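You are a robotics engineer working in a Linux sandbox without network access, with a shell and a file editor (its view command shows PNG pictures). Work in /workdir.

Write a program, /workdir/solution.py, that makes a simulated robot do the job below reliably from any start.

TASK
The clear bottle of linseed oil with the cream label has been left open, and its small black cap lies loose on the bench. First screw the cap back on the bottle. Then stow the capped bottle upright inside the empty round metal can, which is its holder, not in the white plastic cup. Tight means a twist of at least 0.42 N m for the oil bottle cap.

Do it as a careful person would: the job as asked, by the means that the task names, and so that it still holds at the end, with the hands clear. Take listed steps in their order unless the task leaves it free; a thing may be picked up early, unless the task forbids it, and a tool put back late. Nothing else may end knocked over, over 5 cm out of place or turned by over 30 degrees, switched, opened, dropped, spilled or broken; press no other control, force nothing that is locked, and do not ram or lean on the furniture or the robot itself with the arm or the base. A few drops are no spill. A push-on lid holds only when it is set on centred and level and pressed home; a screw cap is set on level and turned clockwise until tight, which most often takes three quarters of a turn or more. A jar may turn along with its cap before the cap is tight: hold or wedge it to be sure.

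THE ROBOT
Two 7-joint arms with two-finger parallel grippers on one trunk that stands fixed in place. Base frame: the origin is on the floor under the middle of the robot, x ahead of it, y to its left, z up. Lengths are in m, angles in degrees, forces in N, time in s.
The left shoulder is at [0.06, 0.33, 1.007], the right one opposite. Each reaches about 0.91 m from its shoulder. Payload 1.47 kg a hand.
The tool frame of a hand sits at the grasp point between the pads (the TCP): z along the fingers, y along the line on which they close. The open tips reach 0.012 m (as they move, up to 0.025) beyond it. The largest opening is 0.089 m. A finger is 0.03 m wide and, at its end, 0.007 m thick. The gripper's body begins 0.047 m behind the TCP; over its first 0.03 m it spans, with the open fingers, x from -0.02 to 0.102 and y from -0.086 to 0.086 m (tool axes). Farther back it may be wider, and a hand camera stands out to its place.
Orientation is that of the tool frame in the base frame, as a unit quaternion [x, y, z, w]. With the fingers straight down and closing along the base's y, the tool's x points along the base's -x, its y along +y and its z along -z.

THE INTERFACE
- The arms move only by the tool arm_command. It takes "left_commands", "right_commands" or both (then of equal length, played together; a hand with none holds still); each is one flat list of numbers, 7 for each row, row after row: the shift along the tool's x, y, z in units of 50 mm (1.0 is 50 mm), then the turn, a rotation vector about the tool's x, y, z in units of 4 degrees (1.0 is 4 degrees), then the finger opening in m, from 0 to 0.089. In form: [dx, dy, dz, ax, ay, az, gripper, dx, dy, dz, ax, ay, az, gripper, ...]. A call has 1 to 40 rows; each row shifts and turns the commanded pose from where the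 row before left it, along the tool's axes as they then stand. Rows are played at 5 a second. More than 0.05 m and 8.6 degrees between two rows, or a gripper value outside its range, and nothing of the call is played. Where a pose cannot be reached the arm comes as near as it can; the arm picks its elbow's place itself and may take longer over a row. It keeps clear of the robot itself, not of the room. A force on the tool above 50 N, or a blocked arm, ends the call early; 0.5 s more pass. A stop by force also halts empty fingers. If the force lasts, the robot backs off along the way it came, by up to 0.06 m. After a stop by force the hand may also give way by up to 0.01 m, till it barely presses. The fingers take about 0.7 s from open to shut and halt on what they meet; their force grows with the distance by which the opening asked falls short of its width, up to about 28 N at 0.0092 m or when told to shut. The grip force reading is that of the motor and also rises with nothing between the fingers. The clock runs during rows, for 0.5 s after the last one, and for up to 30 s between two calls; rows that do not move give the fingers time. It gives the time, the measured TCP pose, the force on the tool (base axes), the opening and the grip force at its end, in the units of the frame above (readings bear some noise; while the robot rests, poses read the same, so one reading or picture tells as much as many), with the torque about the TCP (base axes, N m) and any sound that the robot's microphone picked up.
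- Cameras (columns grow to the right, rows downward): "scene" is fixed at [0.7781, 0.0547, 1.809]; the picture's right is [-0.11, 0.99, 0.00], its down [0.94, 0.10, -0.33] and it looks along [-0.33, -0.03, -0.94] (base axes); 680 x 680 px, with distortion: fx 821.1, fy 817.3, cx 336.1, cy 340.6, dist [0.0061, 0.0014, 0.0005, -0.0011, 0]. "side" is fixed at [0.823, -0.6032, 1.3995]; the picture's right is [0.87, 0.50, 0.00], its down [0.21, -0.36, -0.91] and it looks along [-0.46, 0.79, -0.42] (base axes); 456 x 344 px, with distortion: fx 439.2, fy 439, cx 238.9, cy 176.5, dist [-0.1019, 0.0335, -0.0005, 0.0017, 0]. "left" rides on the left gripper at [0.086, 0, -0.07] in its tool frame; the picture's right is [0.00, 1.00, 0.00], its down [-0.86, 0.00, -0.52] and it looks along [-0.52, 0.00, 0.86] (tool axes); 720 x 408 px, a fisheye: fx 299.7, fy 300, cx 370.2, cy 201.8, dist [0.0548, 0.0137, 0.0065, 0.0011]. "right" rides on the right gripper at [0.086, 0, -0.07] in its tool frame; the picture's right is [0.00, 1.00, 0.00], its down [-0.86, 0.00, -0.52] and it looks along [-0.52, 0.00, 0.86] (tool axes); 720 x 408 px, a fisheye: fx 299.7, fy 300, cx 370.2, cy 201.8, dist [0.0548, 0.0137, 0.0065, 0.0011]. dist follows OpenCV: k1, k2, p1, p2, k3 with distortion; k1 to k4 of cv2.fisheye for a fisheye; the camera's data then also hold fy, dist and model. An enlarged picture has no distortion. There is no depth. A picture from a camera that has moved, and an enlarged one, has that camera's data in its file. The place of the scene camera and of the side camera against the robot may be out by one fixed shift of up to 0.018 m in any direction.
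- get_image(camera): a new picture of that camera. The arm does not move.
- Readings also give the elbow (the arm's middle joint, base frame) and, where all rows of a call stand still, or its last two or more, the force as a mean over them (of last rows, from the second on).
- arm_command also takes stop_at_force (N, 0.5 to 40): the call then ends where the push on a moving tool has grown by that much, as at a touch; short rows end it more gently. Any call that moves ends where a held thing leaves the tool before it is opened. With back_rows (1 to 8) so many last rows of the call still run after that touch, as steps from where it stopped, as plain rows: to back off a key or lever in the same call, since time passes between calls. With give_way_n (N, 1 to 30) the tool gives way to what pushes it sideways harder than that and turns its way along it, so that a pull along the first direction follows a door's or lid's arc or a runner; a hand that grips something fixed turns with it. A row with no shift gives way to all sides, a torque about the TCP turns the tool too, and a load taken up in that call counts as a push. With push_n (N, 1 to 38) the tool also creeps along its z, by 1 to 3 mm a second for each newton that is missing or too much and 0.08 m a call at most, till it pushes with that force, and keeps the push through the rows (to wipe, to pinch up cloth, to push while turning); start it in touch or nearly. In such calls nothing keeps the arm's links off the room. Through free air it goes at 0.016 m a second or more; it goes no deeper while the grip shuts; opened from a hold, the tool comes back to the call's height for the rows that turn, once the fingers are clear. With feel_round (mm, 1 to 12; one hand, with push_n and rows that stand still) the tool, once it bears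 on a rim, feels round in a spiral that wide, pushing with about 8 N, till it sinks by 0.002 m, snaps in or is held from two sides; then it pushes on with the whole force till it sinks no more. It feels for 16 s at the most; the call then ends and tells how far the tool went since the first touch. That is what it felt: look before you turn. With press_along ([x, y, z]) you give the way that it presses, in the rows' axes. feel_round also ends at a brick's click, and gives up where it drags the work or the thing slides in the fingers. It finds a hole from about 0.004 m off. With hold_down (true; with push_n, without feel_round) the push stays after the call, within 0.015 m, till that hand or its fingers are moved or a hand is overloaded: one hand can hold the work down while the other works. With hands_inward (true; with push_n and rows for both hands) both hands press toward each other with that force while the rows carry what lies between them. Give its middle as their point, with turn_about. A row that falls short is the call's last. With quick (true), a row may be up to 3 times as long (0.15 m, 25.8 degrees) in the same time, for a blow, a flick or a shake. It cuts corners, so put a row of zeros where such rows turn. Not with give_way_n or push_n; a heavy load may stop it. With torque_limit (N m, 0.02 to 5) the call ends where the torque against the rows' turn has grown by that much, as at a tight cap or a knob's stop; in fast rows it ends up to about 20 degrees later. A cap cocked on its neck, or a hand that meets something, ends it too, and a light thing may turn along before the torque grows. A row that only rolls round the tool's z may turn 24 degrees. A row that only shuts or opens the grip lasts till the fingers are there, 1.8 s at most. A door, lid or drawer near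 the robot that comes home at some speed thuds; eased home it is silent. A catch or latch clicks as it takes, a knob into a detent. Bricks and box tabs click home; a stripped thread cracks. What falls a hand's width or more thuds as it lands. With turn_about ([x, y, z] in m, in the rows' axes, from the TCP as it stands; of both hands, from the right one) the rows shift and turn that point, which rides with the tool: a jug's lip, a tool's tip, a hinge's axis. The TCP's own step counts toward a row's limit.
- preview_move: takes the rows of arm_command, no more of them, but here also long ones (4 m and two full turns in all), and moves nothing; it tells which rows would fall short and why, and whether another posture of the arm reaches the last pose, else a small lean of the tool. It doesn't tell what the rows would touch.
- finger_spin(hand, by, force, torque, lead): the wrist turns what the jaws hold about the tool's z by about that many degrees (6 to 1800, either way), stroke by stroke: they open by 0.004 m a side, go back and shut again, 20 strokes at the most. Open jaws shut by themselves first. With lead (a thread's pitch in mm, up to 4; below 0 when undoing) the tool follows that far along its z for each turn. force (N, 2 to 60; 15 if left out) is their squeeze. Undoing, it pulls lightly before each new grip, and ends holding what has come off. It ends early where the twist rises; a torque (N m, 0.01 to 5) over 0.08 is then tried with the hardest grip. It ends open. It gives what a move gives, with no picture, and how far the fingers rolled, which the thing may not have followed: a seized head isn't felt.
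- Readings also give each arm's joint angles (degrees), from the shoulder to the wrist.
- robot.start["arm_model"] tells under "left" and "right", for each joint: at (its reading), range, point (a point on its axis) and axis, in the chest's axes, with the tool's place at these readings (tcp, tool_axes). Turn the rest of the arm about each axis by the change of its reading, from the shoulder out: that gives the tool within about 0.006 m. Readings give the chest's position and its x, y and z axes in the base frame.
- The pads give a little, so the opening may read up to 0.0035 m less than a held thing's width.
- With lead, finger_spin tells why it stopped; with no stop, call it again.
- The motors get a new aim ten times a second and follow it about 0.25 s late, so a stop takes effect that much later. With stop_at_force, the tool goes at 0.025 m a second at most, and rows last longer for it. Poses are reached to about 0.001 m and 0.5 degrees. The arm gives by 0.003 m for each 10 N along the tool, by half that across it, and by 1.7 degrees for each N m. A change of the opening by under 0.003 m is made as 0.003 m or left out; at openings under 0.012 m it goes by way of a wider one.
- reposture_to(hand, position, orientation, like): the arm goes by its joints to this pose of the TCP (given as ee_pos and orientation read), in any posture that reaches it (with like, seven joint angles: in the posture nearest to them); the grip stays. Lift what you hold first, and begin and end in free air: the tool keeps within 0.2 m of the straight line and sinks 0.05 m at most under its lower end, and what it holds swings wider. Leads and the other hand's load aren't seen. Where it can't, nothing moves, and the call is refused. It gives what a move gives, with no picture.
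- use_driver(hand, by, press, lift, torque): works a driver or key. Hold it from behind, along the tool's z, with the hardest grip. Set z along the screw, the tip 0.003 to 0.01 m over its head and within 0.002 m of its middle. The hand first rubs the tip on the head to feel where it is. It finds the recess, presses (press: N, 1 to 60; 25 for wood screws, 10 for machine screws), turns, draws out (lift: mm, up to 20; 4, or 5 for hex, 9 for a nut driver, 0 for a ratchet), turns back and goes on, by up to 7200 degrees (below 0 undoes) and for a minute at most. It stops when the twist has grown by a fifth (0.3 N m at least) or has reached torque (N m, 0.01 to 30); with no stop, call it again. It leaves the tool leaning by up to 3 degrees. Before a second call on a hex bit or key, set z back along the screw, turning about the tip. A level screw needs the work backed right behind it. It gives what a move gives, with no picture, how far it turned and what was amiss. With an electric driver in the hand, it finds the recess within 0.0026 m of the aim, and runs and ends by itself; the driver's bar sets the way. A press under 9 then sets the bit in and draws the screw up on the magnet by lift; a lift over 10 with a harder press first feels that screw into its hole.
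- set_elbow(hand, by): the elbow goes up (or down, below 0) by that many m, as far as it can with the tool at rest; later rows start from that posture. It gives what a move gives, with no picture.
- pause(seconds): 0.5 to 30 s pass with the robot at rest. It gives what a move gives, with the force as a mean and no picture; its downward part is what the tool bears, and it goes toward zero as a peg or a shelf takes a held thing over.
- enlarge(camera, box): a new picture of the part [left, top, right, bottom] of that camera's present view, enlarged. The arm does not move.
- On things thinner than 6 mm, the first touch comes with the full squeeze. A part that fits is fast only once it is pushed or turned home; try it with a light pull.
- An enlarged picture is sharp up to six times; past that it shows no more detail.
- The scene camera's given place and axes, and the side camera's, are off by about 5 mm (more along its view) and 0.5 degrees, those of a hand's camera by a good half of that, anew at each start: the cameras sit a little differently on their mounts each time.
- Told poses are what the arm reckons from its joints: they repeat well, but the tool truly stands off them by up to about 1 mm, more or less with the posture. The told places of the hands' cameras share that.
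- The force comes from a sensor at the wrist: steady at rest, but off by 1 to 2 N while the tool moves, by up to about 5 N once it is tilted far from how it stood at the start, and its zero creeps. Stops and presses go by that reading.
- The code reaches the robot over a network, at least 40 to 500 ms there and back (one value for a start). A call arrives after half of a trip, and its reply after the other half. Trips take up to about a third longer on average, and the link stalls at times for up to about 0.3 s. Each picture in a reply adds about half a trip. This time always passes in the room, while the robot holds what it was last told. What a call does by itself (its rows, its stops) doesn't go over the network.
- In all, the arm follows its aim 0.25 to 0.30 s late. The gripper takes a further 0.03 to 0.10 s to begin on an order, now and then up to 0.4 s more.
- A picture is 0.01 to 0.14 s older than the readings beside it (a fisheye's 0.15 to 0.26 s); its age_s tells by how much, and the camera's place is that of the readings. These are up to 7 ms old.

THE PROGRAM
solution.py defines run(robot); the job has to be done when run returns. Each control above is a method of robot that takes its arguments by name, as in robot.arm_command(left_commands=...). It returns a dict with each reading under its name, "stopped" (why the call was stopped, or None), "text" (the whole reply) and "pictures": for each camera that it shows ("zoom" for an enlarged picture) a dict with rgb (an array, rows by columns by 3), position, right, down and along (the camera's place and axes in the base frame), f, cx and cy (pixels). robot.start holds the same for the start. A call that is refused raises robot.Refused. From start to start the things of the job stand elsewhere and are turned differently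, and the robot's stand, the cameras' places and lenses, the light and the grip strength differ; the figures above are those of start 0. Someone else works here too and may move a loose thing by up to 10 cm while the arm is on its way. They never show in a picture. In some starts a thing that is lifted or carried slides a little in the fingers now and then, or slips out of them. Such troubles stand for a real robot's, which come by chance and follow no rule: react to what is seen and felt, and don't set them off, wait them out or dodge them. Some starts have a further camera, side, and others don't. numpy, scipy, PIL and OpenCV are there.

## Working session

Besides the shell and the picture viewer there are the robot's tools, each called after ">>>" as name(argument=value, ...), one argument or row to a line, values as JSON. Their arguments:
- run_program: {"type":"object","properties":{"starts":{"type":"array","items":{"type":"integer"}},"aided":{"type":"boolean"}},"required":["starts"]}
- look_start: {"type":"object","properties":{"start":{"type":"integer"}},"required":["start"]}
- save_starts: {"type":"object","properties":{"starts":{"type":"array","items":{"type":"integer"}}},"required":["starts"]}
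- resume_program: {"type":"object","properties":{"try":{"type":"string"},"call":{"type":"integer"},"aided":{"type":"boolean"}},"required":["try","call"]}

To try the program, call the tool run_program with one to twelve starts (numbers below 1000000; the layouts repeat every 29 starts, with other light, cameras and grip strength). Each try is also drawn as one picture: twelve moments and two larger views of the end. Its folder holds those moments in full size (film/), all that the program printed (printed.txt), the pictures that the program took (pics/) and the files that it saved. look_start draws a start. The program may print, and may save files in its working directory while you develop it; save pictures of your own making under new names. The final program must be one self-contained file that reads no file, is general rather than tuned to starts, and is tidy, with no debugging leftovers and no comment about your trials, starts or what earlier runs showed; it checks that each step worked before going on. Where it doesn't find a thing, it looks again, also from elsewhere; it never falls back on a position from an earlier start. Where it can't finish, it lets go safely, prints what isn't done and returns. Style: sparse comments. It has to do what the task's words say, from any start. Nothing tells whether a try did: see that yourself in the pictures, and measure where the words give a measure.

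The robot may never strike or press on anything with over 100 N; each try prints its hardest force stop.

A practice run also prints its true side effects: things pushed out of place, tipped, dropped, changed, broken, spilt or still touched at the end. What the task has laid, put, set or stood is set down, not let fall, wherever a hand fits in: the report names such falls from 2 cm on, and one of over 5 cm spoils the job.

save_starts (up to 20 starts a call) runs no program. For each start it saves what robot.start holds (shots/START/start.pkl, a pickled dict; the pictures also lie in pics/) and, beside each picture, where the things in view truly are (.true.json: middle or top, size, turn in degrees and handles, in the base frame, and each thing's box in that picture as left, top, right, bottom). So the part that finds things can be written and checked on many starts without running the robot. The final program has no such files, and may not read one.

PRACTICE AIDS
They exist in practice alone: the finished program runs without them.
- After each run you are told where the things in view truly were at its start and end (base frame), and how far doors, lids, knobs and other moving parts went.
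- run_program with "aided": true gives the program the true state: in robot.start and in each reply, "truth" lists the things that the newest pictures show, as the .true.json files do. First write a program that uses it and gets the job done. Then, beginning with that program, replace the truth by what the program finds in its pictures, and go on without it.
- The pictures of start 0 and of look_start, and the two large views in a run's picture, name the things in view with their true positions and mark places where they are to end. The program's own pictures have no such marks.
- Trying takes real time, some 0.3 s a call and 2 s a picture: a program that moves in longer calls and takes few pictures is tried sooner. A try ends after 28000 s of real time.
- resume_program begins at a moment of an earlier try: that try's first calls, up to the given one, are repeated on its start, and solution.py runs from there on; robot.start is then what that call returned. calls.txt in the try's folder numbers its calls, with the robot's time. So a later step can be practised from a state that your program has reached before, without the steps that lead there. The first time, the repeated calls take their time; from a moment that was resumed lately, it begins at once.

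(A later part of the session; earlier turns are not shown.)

>>> run_program(
  starts=[1,2,4,6,7,13,14,15,16,17,18,19],
  aided=true,
)

```text
start 1: the program ran to its end; ended at 200 s after 127 calls; force stops 0; side effects: none; picture: runs/021_start1/film.png
truly, at the start (base frame, m): linseed oil bottle middle [0.793, 0.023, 0.964], turned -132.0 degrees; quench can middle [0.561, -0.036, 0.925], turned -119.0 degrees; mixing cup middle [0.68, -0.1, 0.918], turned 180.0 degrees
truly, at the end (base frame, m): linseed oil bottle middle [0.561, -0.037, 0.968], turned -152.0 degrees; quench can middle [0.561, -0.036, 0.925], turned -119.0 degrees; vice jaw middle [0.483, 0.57, 0.95], slid to -0.0 (shut 0.0, open 0.08); oil bottle cap middle [0.561, -0.037, 1.048], turned -58.0 degrees; vice screw bar middle [0.408, 0.57, 0.926], turned to 0.0 degrees (shut 0.0, open 200.0)
truly, parts that move: vice jaw slides from 0 (shut) to 80 (open) mm: -0 at the start, -0 to -0 on the way, -0 at the end; vice screw bar turns from 0 (shut) to 200 (open) degrees: 0 at the start, 0 to 0 on the way, 0 at the end; left side bench drawer slides from 0 (shut) to 385 (open) mm: 0 at the start, 0 to 0 on the way, 0 at the end; right side bench drawer slides from 0 (shut) to 385 (open) mm: 0 at the start, 0 to 0 on the way, 0 at the end
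Done: the cap is tight and the bottle stands in the can.

start 2: the program ran to its end; ended at 194 s after 117 calls; force stops 0; side effects: none; picture: runs/021_start2/film.png
truly, at the start (base frame, m): linseed oil bottle middle [0.72, 0.071, 0.964], turned -157.0 degrees; quench can middle [0.493, -0.062, 0.925], turned 32.0 degrees; oil bottle cap middle [0.55, 0.2, 0.888], turned 180.0 degrees
truly, at the end (base frame, m): linseed oil bottle middle [0.494, -0.061, 0.968], turned 134.0 degrees; quench can middle [0.493, -0.062, 0.925], turned 32.0 degrees; oil bottle cap middle [0.494, -0.061, 1.048], turned -83.0 degrees; vice jaw middle [0.433, 0.62, 0.95], slid to -0.0 (shut 0.0, open 0.08); cordless drill middle [0.722, -0.496, 0.991], turned -120.0 degrees; vice screw bar middle [0.358, 0.62, 0.926], turned to 0.0 degrees (shut 0.0, open 200.0)
truly, parts that move: vice jaw slides from 0 (shut) to 80 (open) mm: -0 at the start, -0 to -0 on the way, -0 at the end; vice screw bar turns from 0 (shut) to 200 (open) degrees: 0 at the start, 0 to 0 on the way, 0 at the end
Done: the cap is tight and the bottle stands in the can.

start 4: the program ran to its end; ended at 212 s after 131 calls; force stops 0; side effects: none; picture: runs/021_start4/film.png
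truly, at the start (base frame, m): linseed oil bottle middle [0.776, 0.147, 0.964], turned 5.0 degrees; quench can middle [0.522, -0.245, 0.925], turned 112.0 degrees; vice jaw middle [0.483, 0.62, 0.95], slid to -0.0 (shut 0.0, open 0.08); vice screw bar middle [0.408, 0.62, 0.926], turned to 0.0 degrees (shut 0.0, open 200.0); mixing cup middle [0.68, -0.05, 0.918], turned 180.0 degrees
truly, at the end (base frame, m): linseed oil bottle middle [0.522, -0.246, 0.968], turned -67.0 degrees; quench can middle [0.522, -0.245, 0.925], turned 112.0 degrees; oil bottle cap middle [0.522, -0.246, 1.048], turned -103.0 degrees; vice jaw middle [0.483, 0.62, 0.95], slid to -0.0 (shut 0.0, open 0.08); vice screw bar middle [0.408, 0.62, 0.926], turned to 0.0 degrees (shut 0.0, open 200.0); cordless drill middle [0.772, -0.496, 0.991], turned -120.0 degrees
truly, parts that move: vice jaw slides from 0 (shut) to 80 (open) mm: -0 at the start, -0 to -0 on the way, -0 at the end; vice screw bar turns from 0 (shut) to 200 (open) degrees: 0 at the start, 0 to 0 on the way, 0 at the end; left side bench drawer slides from 0 (shut) to 385 (open) mm: 0 at the start, 0 to 0 on the way, 0 at the end
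Done: the cap is tight and the bottle stands in the can.

start 6: the program ran to its end; ended at 302 s after 189 calls; force stops 0; side effects: none; picture: runs/021_start6/film.png
truly, at the start (base frame, m): linseed oil bottle middle [0.61, 0.112, 0.964], turned -13.0 degrees; quench can middle [0.512, -0.332, 0.925], turned 31.0 degrees; oil bottle cap middle [0.55, 0.2, 0.888], turned -180.0 degrees
truly, at the end (base frame, m): linseed oil bottle middle [0.513, -0.333, 0.968], turned -130.0 degrees; quench can middle [0.512, -0.332, 0.925], turned 31.0 degrees; oil bottle cap middle [0.513, -0.333, 1.048], turned -127.0 degrees; vice jaw middle [0.433, 0.62, 0.95], slid to -0.0 (shut 0.0, open 0.08); cordless drill middle [0.722, -0.496, 0.991], turned -120.0 degrees; vice screw bar middle [0.358, 0.62, 0.926], turned to 0.0 degrees (shut 0.0, open 200.0)
truly, parts that move: vice jaw slides from 0 (shut) to 80 (open) mm: -0 at the start, -0 to -0 on the way, -0 at the end; vice screw bar turns from 0 (shut) to 200 (open) degrees: 0 at the start, 0 to 0 on the way, 0 at the end; left side bench drawer slides from 0 (shut) to 385 (open) mm: 0 at the start, 0 to 0 on the way, 0 at the end
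Setback: the cap has slid in the fingers
Done: the cap is tight and the bottle stands in the can.

start 7: the program ran to its end; ended at 213 s after 122 calls; force stops 0; side effects: none; picture: runs/021_start7/film.png
truly, at the start (base frame, m): linseed oil bottle middle [0.706, 0.043, 0.964], turned 126.0 degrees; quench can middle [0.757, -0.247, 0.925], turned -62.0 degrees; oil bottle cap middle [0.55, 0.2, 0.888], turned 180.0 degrees; mixing cup middle [0.63, -0.05, 0.918], turned 180.0 degrees
truly, at the end (base frame, m): linseed oil bottle middle [0.757, -0.247, 0.968], turned 106.0 degrees; quench can middle [0.757, -0.247, 0.925], turned -62.0 degrees; oil bottle cap middle [0.757, -0.247, 1.048], turned -61.0 degrees; vice jaw middle [0.433, 0.62, 0.95], slid to -0.0 (shut 0.0, open 0.08); cordless drill middle [0.722, -0.496, 0.991], turned -120.0 degrees; vice screw bar middle [0.358, 0.62, 0.926], turned to 0.0 degrees (shut 0.0, open 200.0)
truly, parts that move: vice jaw slides from 0 (shut) to 80 (open) mm: -0 at the start, -0 to -0 on the way, -0 at the end; vice screw bar turns from 0 (shut) to 200 (open) degrees: 0 at the start, 0 to 0 on the way, 0 at the end
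Done: the cap is tight and the bottle stands in the can.

start 13: the program ran to its end; ended at 342 s after 219 calls; force stops 0; side effects: none; picture: runs/021_start13/film.png
truly, at the start (base frame, m): linseed oil bottle middle [0.743, 0.102, 0.964], turned 68.0 degrees; quench can middle [0.599, -0.411, 0.925], turned -15.0 degrees; oil bottle cap middle [0.6, 0.2, 0.888], turned 180.0 degrees
truly, at the end (base frame, m): linseed oil bottle middle [0.599, -0.411, 0.968], turned 5.0 degrees; quench can middle [0.599, -0.411, 0.925], turned -15.0 degrees; oil bottle cap middle [0.599, -0.411, 1.048], turned -96.0 degrees; vice jaw middle [0.483, 0.62, 0.95], slid to -0.0 (shut 0.0, open 0.08); vice screw bar middle [0.408, 0.62, 0.926], turned to 0.0 degrees (shut 0.0, open 200.0); cordless drill middle [0.772, -0.496, 0.991], turned -120.0 degrees
truly, parts that move: vice jaw slides from 0 (shut) to 80 (open) mm: -0 at the start, -0 to -0 on the way, -0 at the end; vice screw bar turns from 0 (shut) to 200 (open) degrees: 0 at the start, 0 to 0 on the way, 0 at the end; left side bench drawer slides from 0 (shut) to 385 (open) mm: 0 at the start, 0 to 0 on the way, 0 at the end
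Setback: stopped in row 7 (left hand): the held thing left the tool; the commanded pose is now the measured one
Setback: stopped in row 5 (right hand): the held thing left the tool; the commanded pose is now the measured one
Done: the cap is tight and the bottle stands in the can.

start 14: the program ran to its end; ended at 188 s after 136 calls; force stops 0; side effects: none; picture: runs/021_start14/film.png
truly, at the start (base frame, m): linseed oil bottle middle [0.602, 0.008, 0.964], turned 115.0 degrees; quench can middle [0.516, -0.316, 0.925], turned 4.0 degrees; oil bottle cap middle [0.55, 0.15, 0.888], turned 180.0 degrees; mixing cup middle [0.63, -0.1, 0.918], turned 180.0 degrees
truly, at the end (base frame, m): linseed oil bottle middle [0.516, -0.316, 0.968], turned 27.0 degrees; quench can middle [0.516, -0.316, 0.925], turned 4.0 degrees; oil bottle cap middle [0.516, -0.316, 1.048], turned -129.0 degrees; vice jaw middle [0.433, 0.57, 0.95], slid to -0.0 (shut 0.0, open 0.08); vice screw bar middle [0.358, 0.57, 0.926], turned to 0.0 degrees (shut 0.0, open 200.0); cordless drill middle [0.722, -0.546, 0.991], turned -120.0 degrees; mixing cup middle [0.63, -0.1, 0.918], turned 180.0 degrees
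truly, parts that move: vice jaw slides from 0 (shut) to 80 (open) mm: -0 at the start, -0 to -0 on the way, -0 at the end; vice screw bar turns from 0 (shut) to 200 (open) degrees: 0 at the start, 0 to 0 on the way, 0 at the end
Done: the cap is tight and the bottle stands in the can.

start 15: the program ran to its end; ended at 190 s after 126 calls; force stops 0; side effects: none; picture: runs/021_start15/film.png
truly, at the start (base frame, m): linseed oil bottle middle [0.627, 0.017, 0.964], turned 44.0 degrees; quench can middle [0.489, -0.343, 0.925], turned 7.0 degrees; vice jaw middle [0.433, 0.57, 0.95], slid to -0.0 (shut 0.0, open 0.08); vice screw bar middle [0.358, 0.57, 0.926], turned to 0.0 degrees (shut 0.0, open 200.0)
truly, at the end (base frame, m): linseed oil bottle middle [0.487, -0.345, 0.968], turned -45.0 degrees; quench can middle [0.489, -0.343, 0.925], turned 7.0 degrees; oil bottle cap middle [0.487, -0.345, 1.048], turned -140.0 degrees; vice jaw middle [0.433, 0.57, 0.95], slid to -0.0 (shut 0.0, open 0.08); vice screw bar middle [0.358, 0.57, 0.926], turned to 0.0 degrees (shut 0.0, open 200.0); cordless drill middle [0.722, -0.546, 0.991], turned -120.0 degrees; mixing cup middle [0.63, -0.1, 0.918], turned 180.0 degrees
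truly, parts that move: vice jaw slides from 0 (shut) to 80 (open) mm: -0 at the start, -0 to -0 on the way, -0 at the end; vice screw bar turns from 0 (shut) to 200 (open) degrees: 0 at the start, 0 to 0 on the way, 0 at the end
Done: the cap is tight and the bottle stands in the can.

start 16: the program ran to its end; ended at 228 s after 138 calls; force stops 0; side effects: none; picture: runs/021_start16/film.png
truly, at the start (base frame, m): linseed oil bottle middle [0.658, 0.164, 0.964], turned -171.0 degrees; quench can middle [0.57, -0.403, 0.925], turned -82.0 degrees; vice jaw middle [0.433, 0.62, 0.95], slid to -0.0 (shut 0.0, open 0.08); vice screw bar middle [0.358, 0.62, 0.926], turned to 0.0 degrees (shut 0.0, open 200.0)
truly, at the end (base frame, m): linseed oil bottle middle [0.57, -0.404, 0.968], turned 105.0 degrees; quench can middle [0.57, -0.403, 0.925], turned -82.0 degrees; oil bottle cap middle [0.57, -0.404, 1.048], turned -105.0 degrees; vice jaw middle [0.433, 0.62, 0.95], slid to -0.0 (shut 0.0, open 0.08); cordless drill middle [0.722, -0.496, 0.991], turned -120.0 degrees; vice screw bar middle [0.358, 0.62, 0.926], turned to 0.0 degrees (shut 0.0, open 200.0)
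truly, parts that move: vice jaw slides from 0 (shut) to 80 (open) mm: -0 at the start, -0 to -0 on the way, -0 at the end; vice screw bar turns from 0 (shut) to 200 (open) degrees: 0 at the start, 0 to 0 on the way, 0 at the end
Done: the cap is tight and the bottle stands in the can.

start 17: the program ran to its end; ended at 191 s after 131 calls; force stops 0; side effects: none; picture: runs/021_start17/film.png
truly, at the start (base frame, m): linseed oil bottle middle [0.667, 0.095, 0.964], turned 177.0 degrees; quench can middle [0.825, -0.275, 0.925], turned -103.0 degrees
truly, at the end (base frame, m): linseed oil bottle middle [0.834, -0.276, 0.968], turned 139.0 degrees; quench can middle [0.825, -0.275, 0.925], turned -103.0 degrees; vice jaw middle [0.483, 0.62, 0.95], slid to -0.0 (shut 0.0, open 0.08); vice screw bar middle [0.408, 0.62, 0.926], turned to 0.0 degrees (shut 0.0, open 200.0); oil bottle cap middle [0.834, -0.276, 1.048], turned -68.0 degrees; cordless drill middle [0.772, -0.496, 0.991], turned -120.0 degrees
truly, parts that move: vice jaw slides from 0 (shut) to 80 (open) mm: -0 at the start, -0 to -0 on the way, -0 at the end; vice screw bar turns from 0 (shut) to 200 (open) degrees: 0 at the start, 0 to 0 on the way, 0 at the end; left side bench drawer slides from 0 (shut) to 385 (open) mm: 0 at the start, 0 to 0 on the way, 0 at the end
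Done: the cap is tight and the bottle stands in the can.

start 18: the program ran to its end; ended at 167 s after 112 calls; force stops 0; side effects: none; picture: runs/021_start18/film.png
truly, at the start (base frame, m): linseed oil bottle middle [0.694, 0.075, 0.964], turned -46.0 degrees; quench can middle [0.493, -0.06, 0.925], turned 78.0 degrees
truly, at the end (base frame, m): linseed oil bottle middle [0.492, -0.058, 0.968], turned -113.0 degrees; quench can middle [0.493, -0.06, 0.925], turned 78.0 degrees; oil bottle cap middle [0.492, -0.058, 1.048], turned -80.0 degrees; vice jaw middle [0.433, 0.62, 0.95], slid to -0.0 (shut 0.0, open 0.08); cordless drill middle [0.722, -0.496, 0.991], turned -120.0 degrees; vice screw bar middle [0.358, 0.62, 0.926], turned to 0.0 degrees (shut 0.0, open 200.0)
truly, parts that move: vice jaw slides from 0 (shut) to 80 (open) mm: -0 at the start, -0 to -0 on the way, -0 at the end; vice screw bar turns from 0 (shut) to 200 (open) degrees: 0 at the start, 0 to 0 on the way, 0 at the end; left side bench drawer slides from 0 (shut) to 385 (open) mm: 0 at the start, 0 to 0 on the way, 0 at the end
Done: the cap is tight and the bottle stands in the can.

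start 19: the program ran to its end; ended at 184 s after 127 calls; force stops 0; side effects: none; picture: runs/021_start19/film.png
truly, at the start (base frame, m): linseed oil bottle middle [0.806, 0.163, 0.964], turned 102.0 degrees; quench can middle [0.722, -0.169, 0.925], turned 88.0 degrees; oil bottle cap middle [0.6, 0.25, 0.888], turned 180.0 degrees
truly, at the end (base frame, m): linseed oil bottle middle [0.723, -0.17, 0.968], turned 65.0 degrees; quench can middle [0.722, -0.169, 0.925], turned 88.0 degrees; oil bottle cap middle [0.723, -0.17, 1.048], turned -75.0 degrees; vice jaw middle [0.483, 0.67, 0.95], slid to -0.0 (shut 0.0, open 0.08); cordless drill middle [0.772, -0.446, 0.991], turned -120.0 degrees; vice screw bar middle [0.408, 0.67, 0.926], turned to 0.0 degrees (shut 0.0, open 200.0)
truly, parts that move: vice jaw slides from 0 (shut) to 80 (open) mm: -0 at the start, -0 to -0 on the way, -0 at the end; vice screw bar turns from 0 (shut) to 200 (open) degrees: 0 at the start, 0 to 0 on the way, 0 at the end; left side bench drawer slides from 0 (shut) to 385 (open) mm: 0 at the start, 0 to 0 on the way, 0 at the end; right side bench drawer slides from 0 (shut) to 385 (open) mm: 0 at the start, 0 to 0 on the way, 0 at the end
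Done: the cap is tight and the bottle stands in the can.
```

```bash
cd /workdir; ls runs | tail -30; wc -l dev/*.py; cat dev/build.sh
```

```text
013_start11
013_start12
013_start13
013_start2
013_start3
013_start4
013_start5
013_start6
013_start7
013_start8
013_start9
014_start4
015_start4
016_start4
017_start1
018_start8
019_start8
020_start4
021_start1
021_start13
021_start14
021_start15
021_start16
021_start17
021_start18
021_start19
021_start2
021_start4
021_start6
021_start7
    99 dev/base.py
    44 dev/debug.py
   845 dev/main.py
    16 dev/mont.py
    10 dev/moved.py
   162 dev/p1_vision.py
   310 dev/p2_arm.py
   275 dev/p2_arm_v1.py
   373 dev/p3_job.py
   345 dev/p3_job_v1.py
     8 dev/picof.py
    14 dev/slides.py
    16 dev/truth.py
     6 dev/util.py
    27 dev/x1.py
  2550 total
#!/bin/bash
cd /workdir; cat dev/p1_vision.py dev/p2_arm.py dev/p3_job.py > dev/main.py
if [ "$1" = clean ]; then cp dev/main.py solution.py; else cat dev/main.py $2 dev/debug.py > solution.py; fi
python3 -m py_compile solution.py
```

```bash
cd /workdir; cat dev/p1_vision.py dev/p2_arm.py
```

```text
"""Screw the cap on the linseed oil bottle and stand the bottle in the metal can.

The left hand brings the open bottle to the front of the bench. The right hand holds it
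there while the left hand screws the cap on, and then carries it into the can.
"""
from collections import namedtuple

import cv2
import numpy as np
from scipy import ndimage
from scipy.spatial.transform import Rotation

BENCH = 0.88
UP = np.array([0.0, 0.0, 1.0])

# An upright round outline: outer radius, upper and lower edge over the bench, inner radius
# of a ring, and the share of blue to take from red so that it stands out from the wood.
Outline = namedtuple("Outline", "radius top low inner blue")
CAP = Outline(0.017, 0.016, 0.0, 0.0, 0.9)
COLLAR = Outline(0.0168, 0.151, 0.149, 0.0138, 0.9)
CAPPED = Outline(0.017, 0.1715, 0.149, 0.0, 0.9)
CAN = Outline(0.045, 0.09, 0.09, 0.0, 1.1)
CUP = Outline(0.037, 0.075, 0.075, 0.0, 1.1)


def at(xy, height):
    return np.array([xy[0], xy[1], BENCH + height])


def apart(a, b):
    return float(np.hypot(a[0] - b[0], a[1] - b[1]))


def circle(count):
    angles = np.arange(count) * 2 * np.pi / count
    return np.stack([np.cos(angles), np.sin(angles), np.zeros(count)], 1)


def project(pic, points):
    d = np.asarray(points, float) - pic["position"]
    x, y, z = d @ pic["right"], d @ pic["down"], d @ pic["along"]
    k = pic.get("dist")
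    if pic.get("model") == "fisheye":
        r = np.hypot(x, y) + 1e-12
        t = np.arctan2(r, z)
        scale = t * np.polyval([k[3], k[2], k[1], k[0], 1], t * t) / r
        a, b = x * scale, y * scale
    else:
        z = np.maximum(z, 1e-3)
        a, b = x / z, y / z
        if k is not None:
            r2 = np.minimum(a * a + b * b, 2.0)
            gain = np.polyval([k[4], k[1], k[0], 1], r2)
            a, b = (a * gain + 2 * k[2] * a * b + k[3] * (r2 + 2 * a * a),
                    b * gain + 2 * k[3] * a * b + k[2] * (r2 + 2 * b * b))
    return np.stack([pic["cx"] + pic["f"] * a, pic["cy"] + pic.get("fy", pic["f"]) * b], -1)


def sample(pic, image, points):
    uv = np.clip(project(pic, points), -1e4, 1e4).astype(np.float32)
    return cv2.remap(image, uv[..., 0], uv[..., 1], cv2.INTER_LINEAR, borderValue=(np.nan,) * 4)


def grid(low, high, step, height):
    x, y = np.meshgrid(np.arange(low[0], high[0], step), np.arange(low[1], high[1], step), indexing="ij")
    return np.stack([x, y, np.full_like(x, BENCH + height)], -1)


def warmth(pic, blue):
    """About 1 on wood and oil, about 0 on anything black, grey or white."""
    rgb = pic["rgb"].astype(np.float32)
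    warm = cv2.GaussianBlur(rgb[..., 0] - blue * rgb[..., 2], (0, 0), 0.6)
    return warm / max(float(np.percentile(warm[::4, ::4], 85)), 15.0)


def candidates(pic, shape, low, high, count=3):
    """The places in a rectangle of the bench that best match an outline, as (score, xy)."""
    step, pad = 0.0015, 40
    points = grid(np.subtract(low, pad * step), np.add(high, pad * step), step, shape.top)
    warm = warmth(pic, shape.blue)
    upper = sample(pic, warm, points)
    lower = sample(pic, warm, points - UP * (shape.top - shape.low)) if shape.low < shape.top else upper
    places = points[pad:-pad, pad:-pad]
    to_camera = (pic["position"] - places).astype(np.float32)

    def shifted(plane, offset):
        i, j = pad + np.rint(offset[:2] / step).astype(int)
        return plane[i:i + places.shape[0], j:j + places.shape[1]]

    score = np.zeros(places.shape[:2], np.float32)
    normals = circle(28)
    for n in normals:
        beyond = n * (shape.radius + 0.003)
        outside = np.where(to_camera @ n > 0, shifted(lower, beyond), shifted(upper, beyond))
        if shape.inner:
            body = shifted(upper, n * (shape.radius + shape.inner) / 2)
            contrast = 2 * (np.minimum(outside, shifted(upper, n * (shape.inner - 0.003))) - body)
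        else:
            body = np.maximum(shifted(upper, n * (shape.radius - 0.003)), shifted(upper, n * (shape.radius - 0.009)))
            contrast = outside - body
        score += np.nan_to_num(np.clip(contrast / 0.4, -0.3, 1)) / len(normals)
    found = []
    for _ in range(count):
        i, j = np.unravel_index(np.argmax(score), score.shape)
        found.append((float(score[i, j]), places[i, j, :2]))
        cv2.circle(score, (int(j), int(i)), int(1.5 * shape.radius / step), -1.0, -1)
    return found


Fit = namedtuple("Fit", "xy scale share against")


def fit_outline(pic, shape, xy, span=0.004):
    """Fit an outline to the edges near xy: its place, its size against the known one, its share seen."""
    middle = at(xy, shape.top)
    pixel = np.linalg.norm(middle - pic["position"]) / pic["f"]
    step = max(pixel / 2, shape.radius / 170)
    blur = max(pixel, shape.radius / 70)
    warm = cv2.GaussianBlur(warmth(pic, shape.blue - 0.3 * (shape.low < shape.top)), (0, 0), 0.7 * blur / pixel)
    normals = circle(72)
    sides = np.ones(len(normals))
    if shape.inner:
        normals, sides = np.vstack([normals, normals]), np.r_[sides, -sides]
    radii = np.where(sides > 0, shape.radius, shape.inner)
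    drop = (sides * (normals @ (pic["position"] - middle) - radii) > 0) * (shape.top - shape.low)
    half = int((1.5 * span + 0.1 * shape.radius + 4 * blur) / step)
    offsets = np.arange(-half, half + 1) * step
    points = middle + normals[:, None] * (radii[:, None] + offsets)[..., None] - (drop[:, None] * UP)[:, None]
    profiles = sample(pic, warm, points)
    slope = ndimage.gaussian_filter1d(profiles, 0.7 * blur / step, axis=1, order=1)
    edges = np.nan_to_num(slope * sides[:, None] * 3 * blur / step).clip(0)

    rows = np.arange(len(normals))
    model = np.c_[normals[:, :2], radii]
    shifts = np.arange(-span, span + 1e-9, max(blur, span / 14))
    trials = np.stack(np.meshgrid(shifts, shifts, np.arange(-0.09, 0.091, 0.015)), -1).reshape(-1, 3)
    votes = np.tanh(edges / 0.25)[rows, half + np.rint(trials @ model.T / step).astype(int)]
    best = trials[np.argmax(votes.sum(1))]
    window = np.arange(-int(2.5 * blur / step), int(2.5 * blur / step) + 1)
    for _ in range(3):
        columns = (half + np.rint(model @ best / step).astype(int)[:, None] + window).clip(0, 2 * half)
        peaks = columns[rows, np.argmax(edges[rows[:, None], columns], 1)]
        good = (edges[rows, peaks] > 0.08) & (np.abs(offsets[peaks] - model @ best) < 1.5 * blur)
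        if good.sum() < 10:
            return Fit(middle[:2], 1.0, 0.0, 1.0)
        best = np.linalg.lstsq(model[good], offsets[peaks][good], rcond=None)[0]
    wood = np.nan_to_num(profiles[rows[:, None], columns]).max(1) > 0.45
    return Fit(middle[:2] + best[:2], 1 + best[2], good.mean(), (wood & ~good).mean())


def place_by_size(pic, shape, fit):
    """Where the top of a fitted outline is in space, going by how large it looks."""
    return pic["position"] + (at(fit.xy, shape.top) - pic["position"]) / fit.scale


def held_cap_depth(pic, tcp):
    """How far under the TCP the lower edge of the held cap is, by where its black top ends."""
    away = np.arctan2(*(tcp - pic["position"])[1::-1]) + np.linspace(-0.4, 0.4, 9)
    rim = tcp + (CAP.radius - 0.001) * np.stack([np.cos(away), np.sin(away), 0 * away], 1)
    depths = np.arange(0.026, -0.006, -0.0002)
    light = np.median(sample(pic, pic["rgb"].mean(2, dtype=np.float32), rim[:, None] - depths[:, None] * UP), 0)
    return CAP.top + depths[np.argmax(light > 1.5 * light[:10].mean() + 8)]


class Setback(Exception):
    """A step went wrong; the job lets go, looks at the bench afresh and goes on from there."""


OPEN = 0.089
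HIGH = 0.235
DOWN = 90.0
SLANT = 27.0

# The open hand as balls (x, y, z, radius) in the tool frame. The last eight cover the wrist at any roll.
HAND = np.array(
    [(0, s * y, z, r) for s in (-1, 1) for y, z, r in (
        (0.05, 0.0, 0.018), (0.052, -0.03, 0.018), (0.075, -0.07, 0.015), (0.025, -0.075, 0.03), (0.015, -0.12, 0.038))]
    + [(0, 0, -0.17, 0.05), (-0.035, 0, -0.106, 0.03), (0.094, 0, -0.085, 0.022)]
    + [(0.105 * x, 0.105 * y, -0.25, 0.045) for x, y, _ in circle(8)])

# A hand camera's right, down and along as columns, in the tool frame.
HAND_CAMERA = np.array([[0, -0.86, -0.52], [1, 0, 0], [0, -0.52, 0.86]])


def attitude(yaw, pitch):
    """Tool axes as columns, for fingers that point along yaw and pitch below level, camera side up."""
    yaw, pitch = np.broadcast_arrays(np.radians(yaw), np.radians(pitch))
    x = np.stack([np.cos(yaw) * np.sin(pitch), np.sin(yaw) * np.sin(pitch), np.cos(pitch)], -1)
    z = np.stack([np.cos(yaw) * np.cos(pitch), np.sin(yaw) * np.cos(pitch), -np.sin(pitch)], -1)
    return np.stack([x, np.cross(z, x), z], -1)


def pointing(yaw, pitch):
    return attitude(yaw, pitch)[..., 2]


def near_angle(angle, to):
    return to + (angle - to + 180) % 360 - 180


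class Arm:
    def __init__(self, robot, name):
        self.robot, self.name = robot, name
        self.side = 1 if name == "left" else -1
        self.shoulder = np.add(robot.start["chest position"], robot.start["arm_model"][name]["point"][0])
        self.grip = OPEN
        self.reply = robot.start
        self.aim_as_measured()

    def read(self, what):
        return np.array(self.reply[f"{self.name}_{what}"], float)

    @property
    def position(self):
        return self.read("ee_pos")

    @property
    def height(self):
        return self.position[2] - BENCH

    @property
    def width(self):
        return float(self.read("gripper_width"))

    @property
    def joints(self):
        return self.read("joint angles")

    def bearing(self, xy):
        return np.degrees(np.arctan2(xy[1] - self.shoulder[1], xy[0] - self.shoulder[0]))

    def aim_as_measured(self):
        self.aim = self.position
        self.axes = Rotation.from_quat(self.read("orientation")).as_matrix()
        joints = self.joints
        wound = self.bearing(self.aim) + self.side * (joints[6] + joints[4] * np.cos(np.radians(joints[5])))
        self.yaw = near_angle(np.degrees(np.arctan2(self.axes[0, 1], -self.axes[1, 1])), wound)
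        self.pitch = np.degrees(np.arctan2(-self.axes[2, 2], self.axes[2, 0]))

    def stretch(self, positions, yaw, pitch):
        """Metres by which poses are too far out, and too close in for comfort."""
        z = pointing(yaw, pitch)
        wrist = positions - 0.247 * z - self.shoulder
        along, length = (wrist * z).sum(-1), np.linalg.norm(wrist, axis=-1)
        across = np.sqrt(np.maximum(length ** 2 - along ** 2, 0))
        return np.maximum(np.hypot(along, across - 0.076) - 0.635, 0), np.maximum(0.3 - length, 0)

    def play(self, rows, **options):
        """Play rows; tells why they were stopped, or None."""
        for first in range(0, len(rows), 40):
            flat = [float(value) for row in rows[first:first + 40] for value in (*row, self.grip)]
            self.reply = self.robot.arm_command(**{f"{self.name}_commands": flat}, **options)
            if self.reply["stopped"] or "push_n" in options:
                self.aim_as_measured()
            if self.reply["stopped"]:
                return self.reply["stopped"]
        return None

    def head_for(self, position, yaw=None, pitch=None, step=0.04, **options):
        yaw = self.yaw if yaw is None else yaw
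        pitch = self.pitch if pitch is None else pitch
        turn = np.hypot(yaw - self.yaw, pitch - self.pitch)
        count = int(max(np.linalg.norm(position - self.aim) / step, turn / 7)) + 1
        way = np.linspace([*self.aim, self.yaw, self.pitch], [*position, yaw, pitch], count + 1)[1:]
        rows = []
        for *point, self.yaw, self.pitch in way:
            axes = attitude(self.yaw, self.pitch)
            spin = Rotation.from_matrix(self.axes.T @ axes).as_rotvec(degrees=True)
            rows.append([*(self.axes.T @ (point - self.aim) / 0.05), *(spin / 4)])
            self.aim, self.axes = np.array(point), axes
        return self.play(rows, **options)

    def move(self, position, yaw=None, pitch=None, step=0.04, **options):
        stopped = self.head_for(position, yaw, pitch, step, **options)
        if not stopped and np.linalg.norm(self.position - position) > 0.004:
            self.rest()
            self.aim_as_measured()
            stopped = self.head_for(position, yaw, pitch, step, **options)
        if stopped or np.linalg.norm(self.position - position) > 0.006:
            self.aim_as_measured()
            raise Setback(stopped or f"the {self.name} hand fell short of its aim")

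    def lower(self, height, step, force):
        """Go straight down; tells whether something was touched before that height."""
        return bool(self.head_for(at(self.aim, height), step=step, stop_at_force=force))

    def rest(self):
        self.reply = self.robot.pause(seconds=0.5)

    def set_grip(self, width):
        self.grip = width
        self.play([[0] * 6] * 2)

    def clasp(self, width):
        """Ease the fingers on to a thing, then squeeze; tells whether it is between them."""
        self.set_grip(width + 0.006)
        self.set_grip(0.0)
        return self.holds(width)

    def holds(self, width):
        return self.grip == 0 and abs(self.width - width) < 0.0035

    def withdraw(self):
        """Open the fingers and take them up and away from what they were round."""
        from_above = self.pitch > 70
        if self.grip == 0:
            self.set_grip(min(self.width + 0.018, OPEN) if from_above else OPEN)
        if self.height < HIGH - 0.01:
            if not from_above:
                self.move(self.aim - 0.05 * pointing(self.yaw, self.pitch), step=0.015)
            self.move(at(self.aim, max(self.height, HIGH)), pitch=np.clip(self.pitch, SLANT, DOWN), step=0.025)

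    def astray(self):
        turn = Rotation.from_quat(self.read("orientation")).inv() * Rotation.from_matrix(self.axes)
        return np.linalg.norm(self.position - self.aim) > 0.006 or turn.magnitude() > 0.03

    def travel(self, position, yaw, pitch):
        """Take the empty hand to a pose by a way above everything on the bench."""
        self.withdraw()
        if pitch > 70 and abs(self.joints[4]) > 80:
            self.park()
        above = at(position, max(position[2] - BENCH, HIGH))
        if self.head_for(above, yaw, pitch) or self.astray():
            self.aim_as_measured()
            self.park()
            self.move(above, yaw, pitch)
        if position[2] < above[2]:
            self.move(position, step=0.025)

    def park(self):
        """Go out of the way, and undo any twist that the arm has worked itself into."""
        home, pitch, posture = np.array([0.42, self.side * 0.33, BENCH + 0.33]), 45.0, [0, -30, 0, 125, 0, 40, 0]
        self.withdraw()
        if np.linalg.norm(self.position - home) > 0.01:
            self.head_for(home, pitch=max(self.pitch, pitch))
        if abs(self.yaw) + abs(self.pitch - pitch) > 3:
            self.head_for(home, 0.0, pitch)
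        if self.astray() or np.abs(self.joints - posture).max() > 60:
            self.reply = self.robot.reposture_to(hand=self.name, position=home.tolist(), like=posture,
                                                 orientation=Rotation.from_matrix(attitude(0, pitch)).as_quat().tolist())
            self.rest()
            self.aim_as_measured()
        if np.linalg.norm(self.position - home) > 0.02:
            raise Setback(f"the {self.name} hand does not get clear")


# Radius and height of each thing as an obstacle.
BULK = {"bottle": (0.03, 0.172), "cap": (0.019, 0.034), "can": (0.045, 0.09), "cup": (0.038, 0.075)}


class Bench:
    """What the cameras tell about the bench and the things on it."""

    LOW, FAR, CELL = np.array([0.3, -0.8]), np.array([1.05, 0.7]), 0.004

    def __init__(self, robot):
        self.robot = robot
        self.shape = {"bottle": COLLAR, "cap": CAP, "can": CAN, "cup": CUP}
        self.place = {}
        self.mount = {camera: np.zeros(3) for camera in ("scene", "left", "right")}
        self.edge = None
        self.free = None

    @staticmethod
    def camera_axes(pic):
        return np.stack([pic["right"], pic["down"], pic["along"]], 1)

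    def corrected(self, pic):
        told = pic.get("told", pic["position"])
        return dict(pic, told=told, position=told + self.camera_axes(pic) @ self.mount[pic["camera"]])

    def look(self, camera):
        return self.corrected(dict(self.robot.get_image(camera=camera)["pictures"][camera], camera=camera))

    def enlarge(self, pic, point, radius):
        uv = project(pic, point + radius * circle(12))
        size = np.array(pic["rgb"].shape[1::-1])
        half = np.clip(np.ptp(uv, axis=0).max() / 2, 45, size.min() / 2 - 1)
        middle = np.clip(uv.mean(0), half, size - half)
        reply = self.robot.enlarge(camera=pic["camera"], box=[int(v) for v in (*(middle - half), *(middle + half))])
        return self.corrected(dict(reply["pictures"]["zoom"], camera=pic["camera"]))

    def find(self, pic, shape, near=None, radius=0.13):
        """The fit of an outline near a place, or anywhere on the bench; None where it is not seen."""
        low, high = (self.LOW, self.FAR) if near is None else (near[:2] - radius, near[:2] + radius)
        for score, xy in candidates(pic, shape, low, high):
            if score < (0.17 if shape.inner else 0.4):
                break
            view = pic
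            distance = np.linalg.norm(at(xy, shape.top) - pic["position"])
            if shape.radius * pic["f"] / distance < (60 if shape.inner else 28):
                view = self.enlarge(pic, at(xy, shape.top), shape.radius + 0.025)
                xy = candidates(view, shape, xy - 0.012, xy + 0.012, 1)[0][1]
            fit = fit_outline(view, shape, xy)
            if abs(fit.scale - 1.01) < 0.04 + 0.012 / distance and fit.share > 0.42 and fit.against < 0.2 * fit.share:
                return fit
        return None

    def update(self, name, pic, radius=0.13):
        """Look for a thing round its last place; tells how far it has moved, or None where it is not seen."""
        before = self.place.get(name)
        fit = self.find(pic, self.shape[name], before, radius)
        if fit is None:
            return None
        self.place[name] = fit.xy
        return 0.0 if before is None else apart(before, fit.xy)

    def align_scene_camera(self, pictures):
        """The hands' cameras know their places better than the scene camera does."""
        shifts = []
        for shape in self.shape.values():
            xy = candidates(pictures["scene"], shape, self.LOW, self.FAR, 1)[0][1]
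            xy = fit_outline(pictures["scene"], shape, xy).xy
            for hand in ("left", "right"):
                score, seen = candidates(pictures[hand], shape, xy - 0.035, xy + 0.035, 1)[0]
                if score > 0.7:
                    shifts.append(fit_outline(pictures[hand], shape, seen).xy - xy)
        if len(shifts) > 1:
            self.mount["scene"] = self.camera_axes(pictures["scene"]).T @ [*np.median(shifts, 0), 0]

    def map_surface(self, pic):
        """Find the bench's front edge, and how far each spot is from whatever else lies about."""
        points = grid(self.LOW, self.FAR, self.CELL, 0.0)
        rgb = sample(pic, cv2.GaussianBlur(pic["rgb"].astype(np.float32), (0, 0), 1.0), points)
        tint = -np.diff(rgb, axis=-1) / (rgb.sum(-1, keepdims=True) + 30)
        seen = np.isfinite(tint[..., 0])
        usual = np.median(tint[sample(pic, warmth(pic, 1.0), points) > 0.6], 0)
        wood = np.linalg.norm(tint - usual, axis=-1) < 0.55 * np.linalg.norm(usual)
        labels = ndimage.label(ndimage.binary_opening(wood, iterations=2))[0]
        top = labels == np.argmax(np.bincount(labels[labels > 0]))
        first, columns = top.argmax(0), np.arange(top.shape[1])
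        self.edge = self.LOW[0] + self.CELL * np.percentile(first[(first > 3) & seen[first - 3, columns]], 30)

        other = seen & ~wood & (points[..., 0] > self.edge + 0.01)
        for name, xy in self.place.items():
            radius, height = BULK[name]
            for level in np.linspace(0, height, 6):
                ray = pic["position"] + (points - pic["position"]) * (1 - level / (pic["position"][2] - BENCH))
                other &= np.linalg.norm(ray[..., :2] - xy, axis=-1) > radius + 0.012
        other = ndimage.binary_opening(other, np.ones((6, 6)))
        self.free = ndimage.distance_transform_edt(~other) * self.CELL if other.any() else np.ones(other.shape)

    def clutter_gap(self, points):
        cells = np.clip(np.rint((points[..., :2] - self.LOW) / self.CELL).astype(int), 0, np.array(self.free.shape) - 1)
        return self.free[cells[..., 0], cells[..., 1]]

    def gap(self, points, things):
        """Distance from points to the nearest of some things."""
        gap = np.ones(points.shape[:-1])
        for name, xy in things.items():
            radius, height = BULK[name]
            beside, above = np.linalg.norm(points[..., :2] - xy, axis=-1) - radius, points[..., 2] - BENCH - height
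            gap = np.minimum(gap, np.hypot(beside.clip(0), above.clip(0)) + np.maximum(beside, above).clip(None, 0))
        return gap

    def others(self, *names):
        return {name: xy for name, xy in self.place.items() if name not in names}

    def footing_cost(self, points, radius, things):
        """0 where a round thing has ample room on the bench; over 1 where it has none."""
        room = np.minimum(self.gap(points * [1, 1, 0] + BENCH * UP, things), self.clutter_gap(points))
        return (1 - (np.minimum(room, points[..., 0] - self.edge) - radius - 0.005) / 0.025).clip(0)

    def pose_cost(self, arm, positions, yaw, pitch, things):
        """0 for poses with ample room and reach; over 1 where the hand would hit something or fall short."""
        balls = positions[..., None, :] + HAND[:, :3] @ np.swapaxes(attitude(yaw, pitch), -1, -2)
        room = (self.gap(balls, things) - HAND[:, 3]).min(-1)
        over_bench = np.hypot((self.edge - balls[..., 0]).clip(0), (balls[..., 2] - BENCH).clip(0)) - HAND[:, 3]
        room = np.minimum(room, over_bench[..., -8:].min(-1))
        clutter = (0.03 + HAND[:, 3] - self.clutter_gap(balls)).clip(0).mean(-1)
        too_far, too_close = arm.stretch(positions, yaw, pitch)
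        return (1 - room / 0.03).clip(0) ** 2 + 10 * clutter + 100 * too_far + 4 * too_close
```

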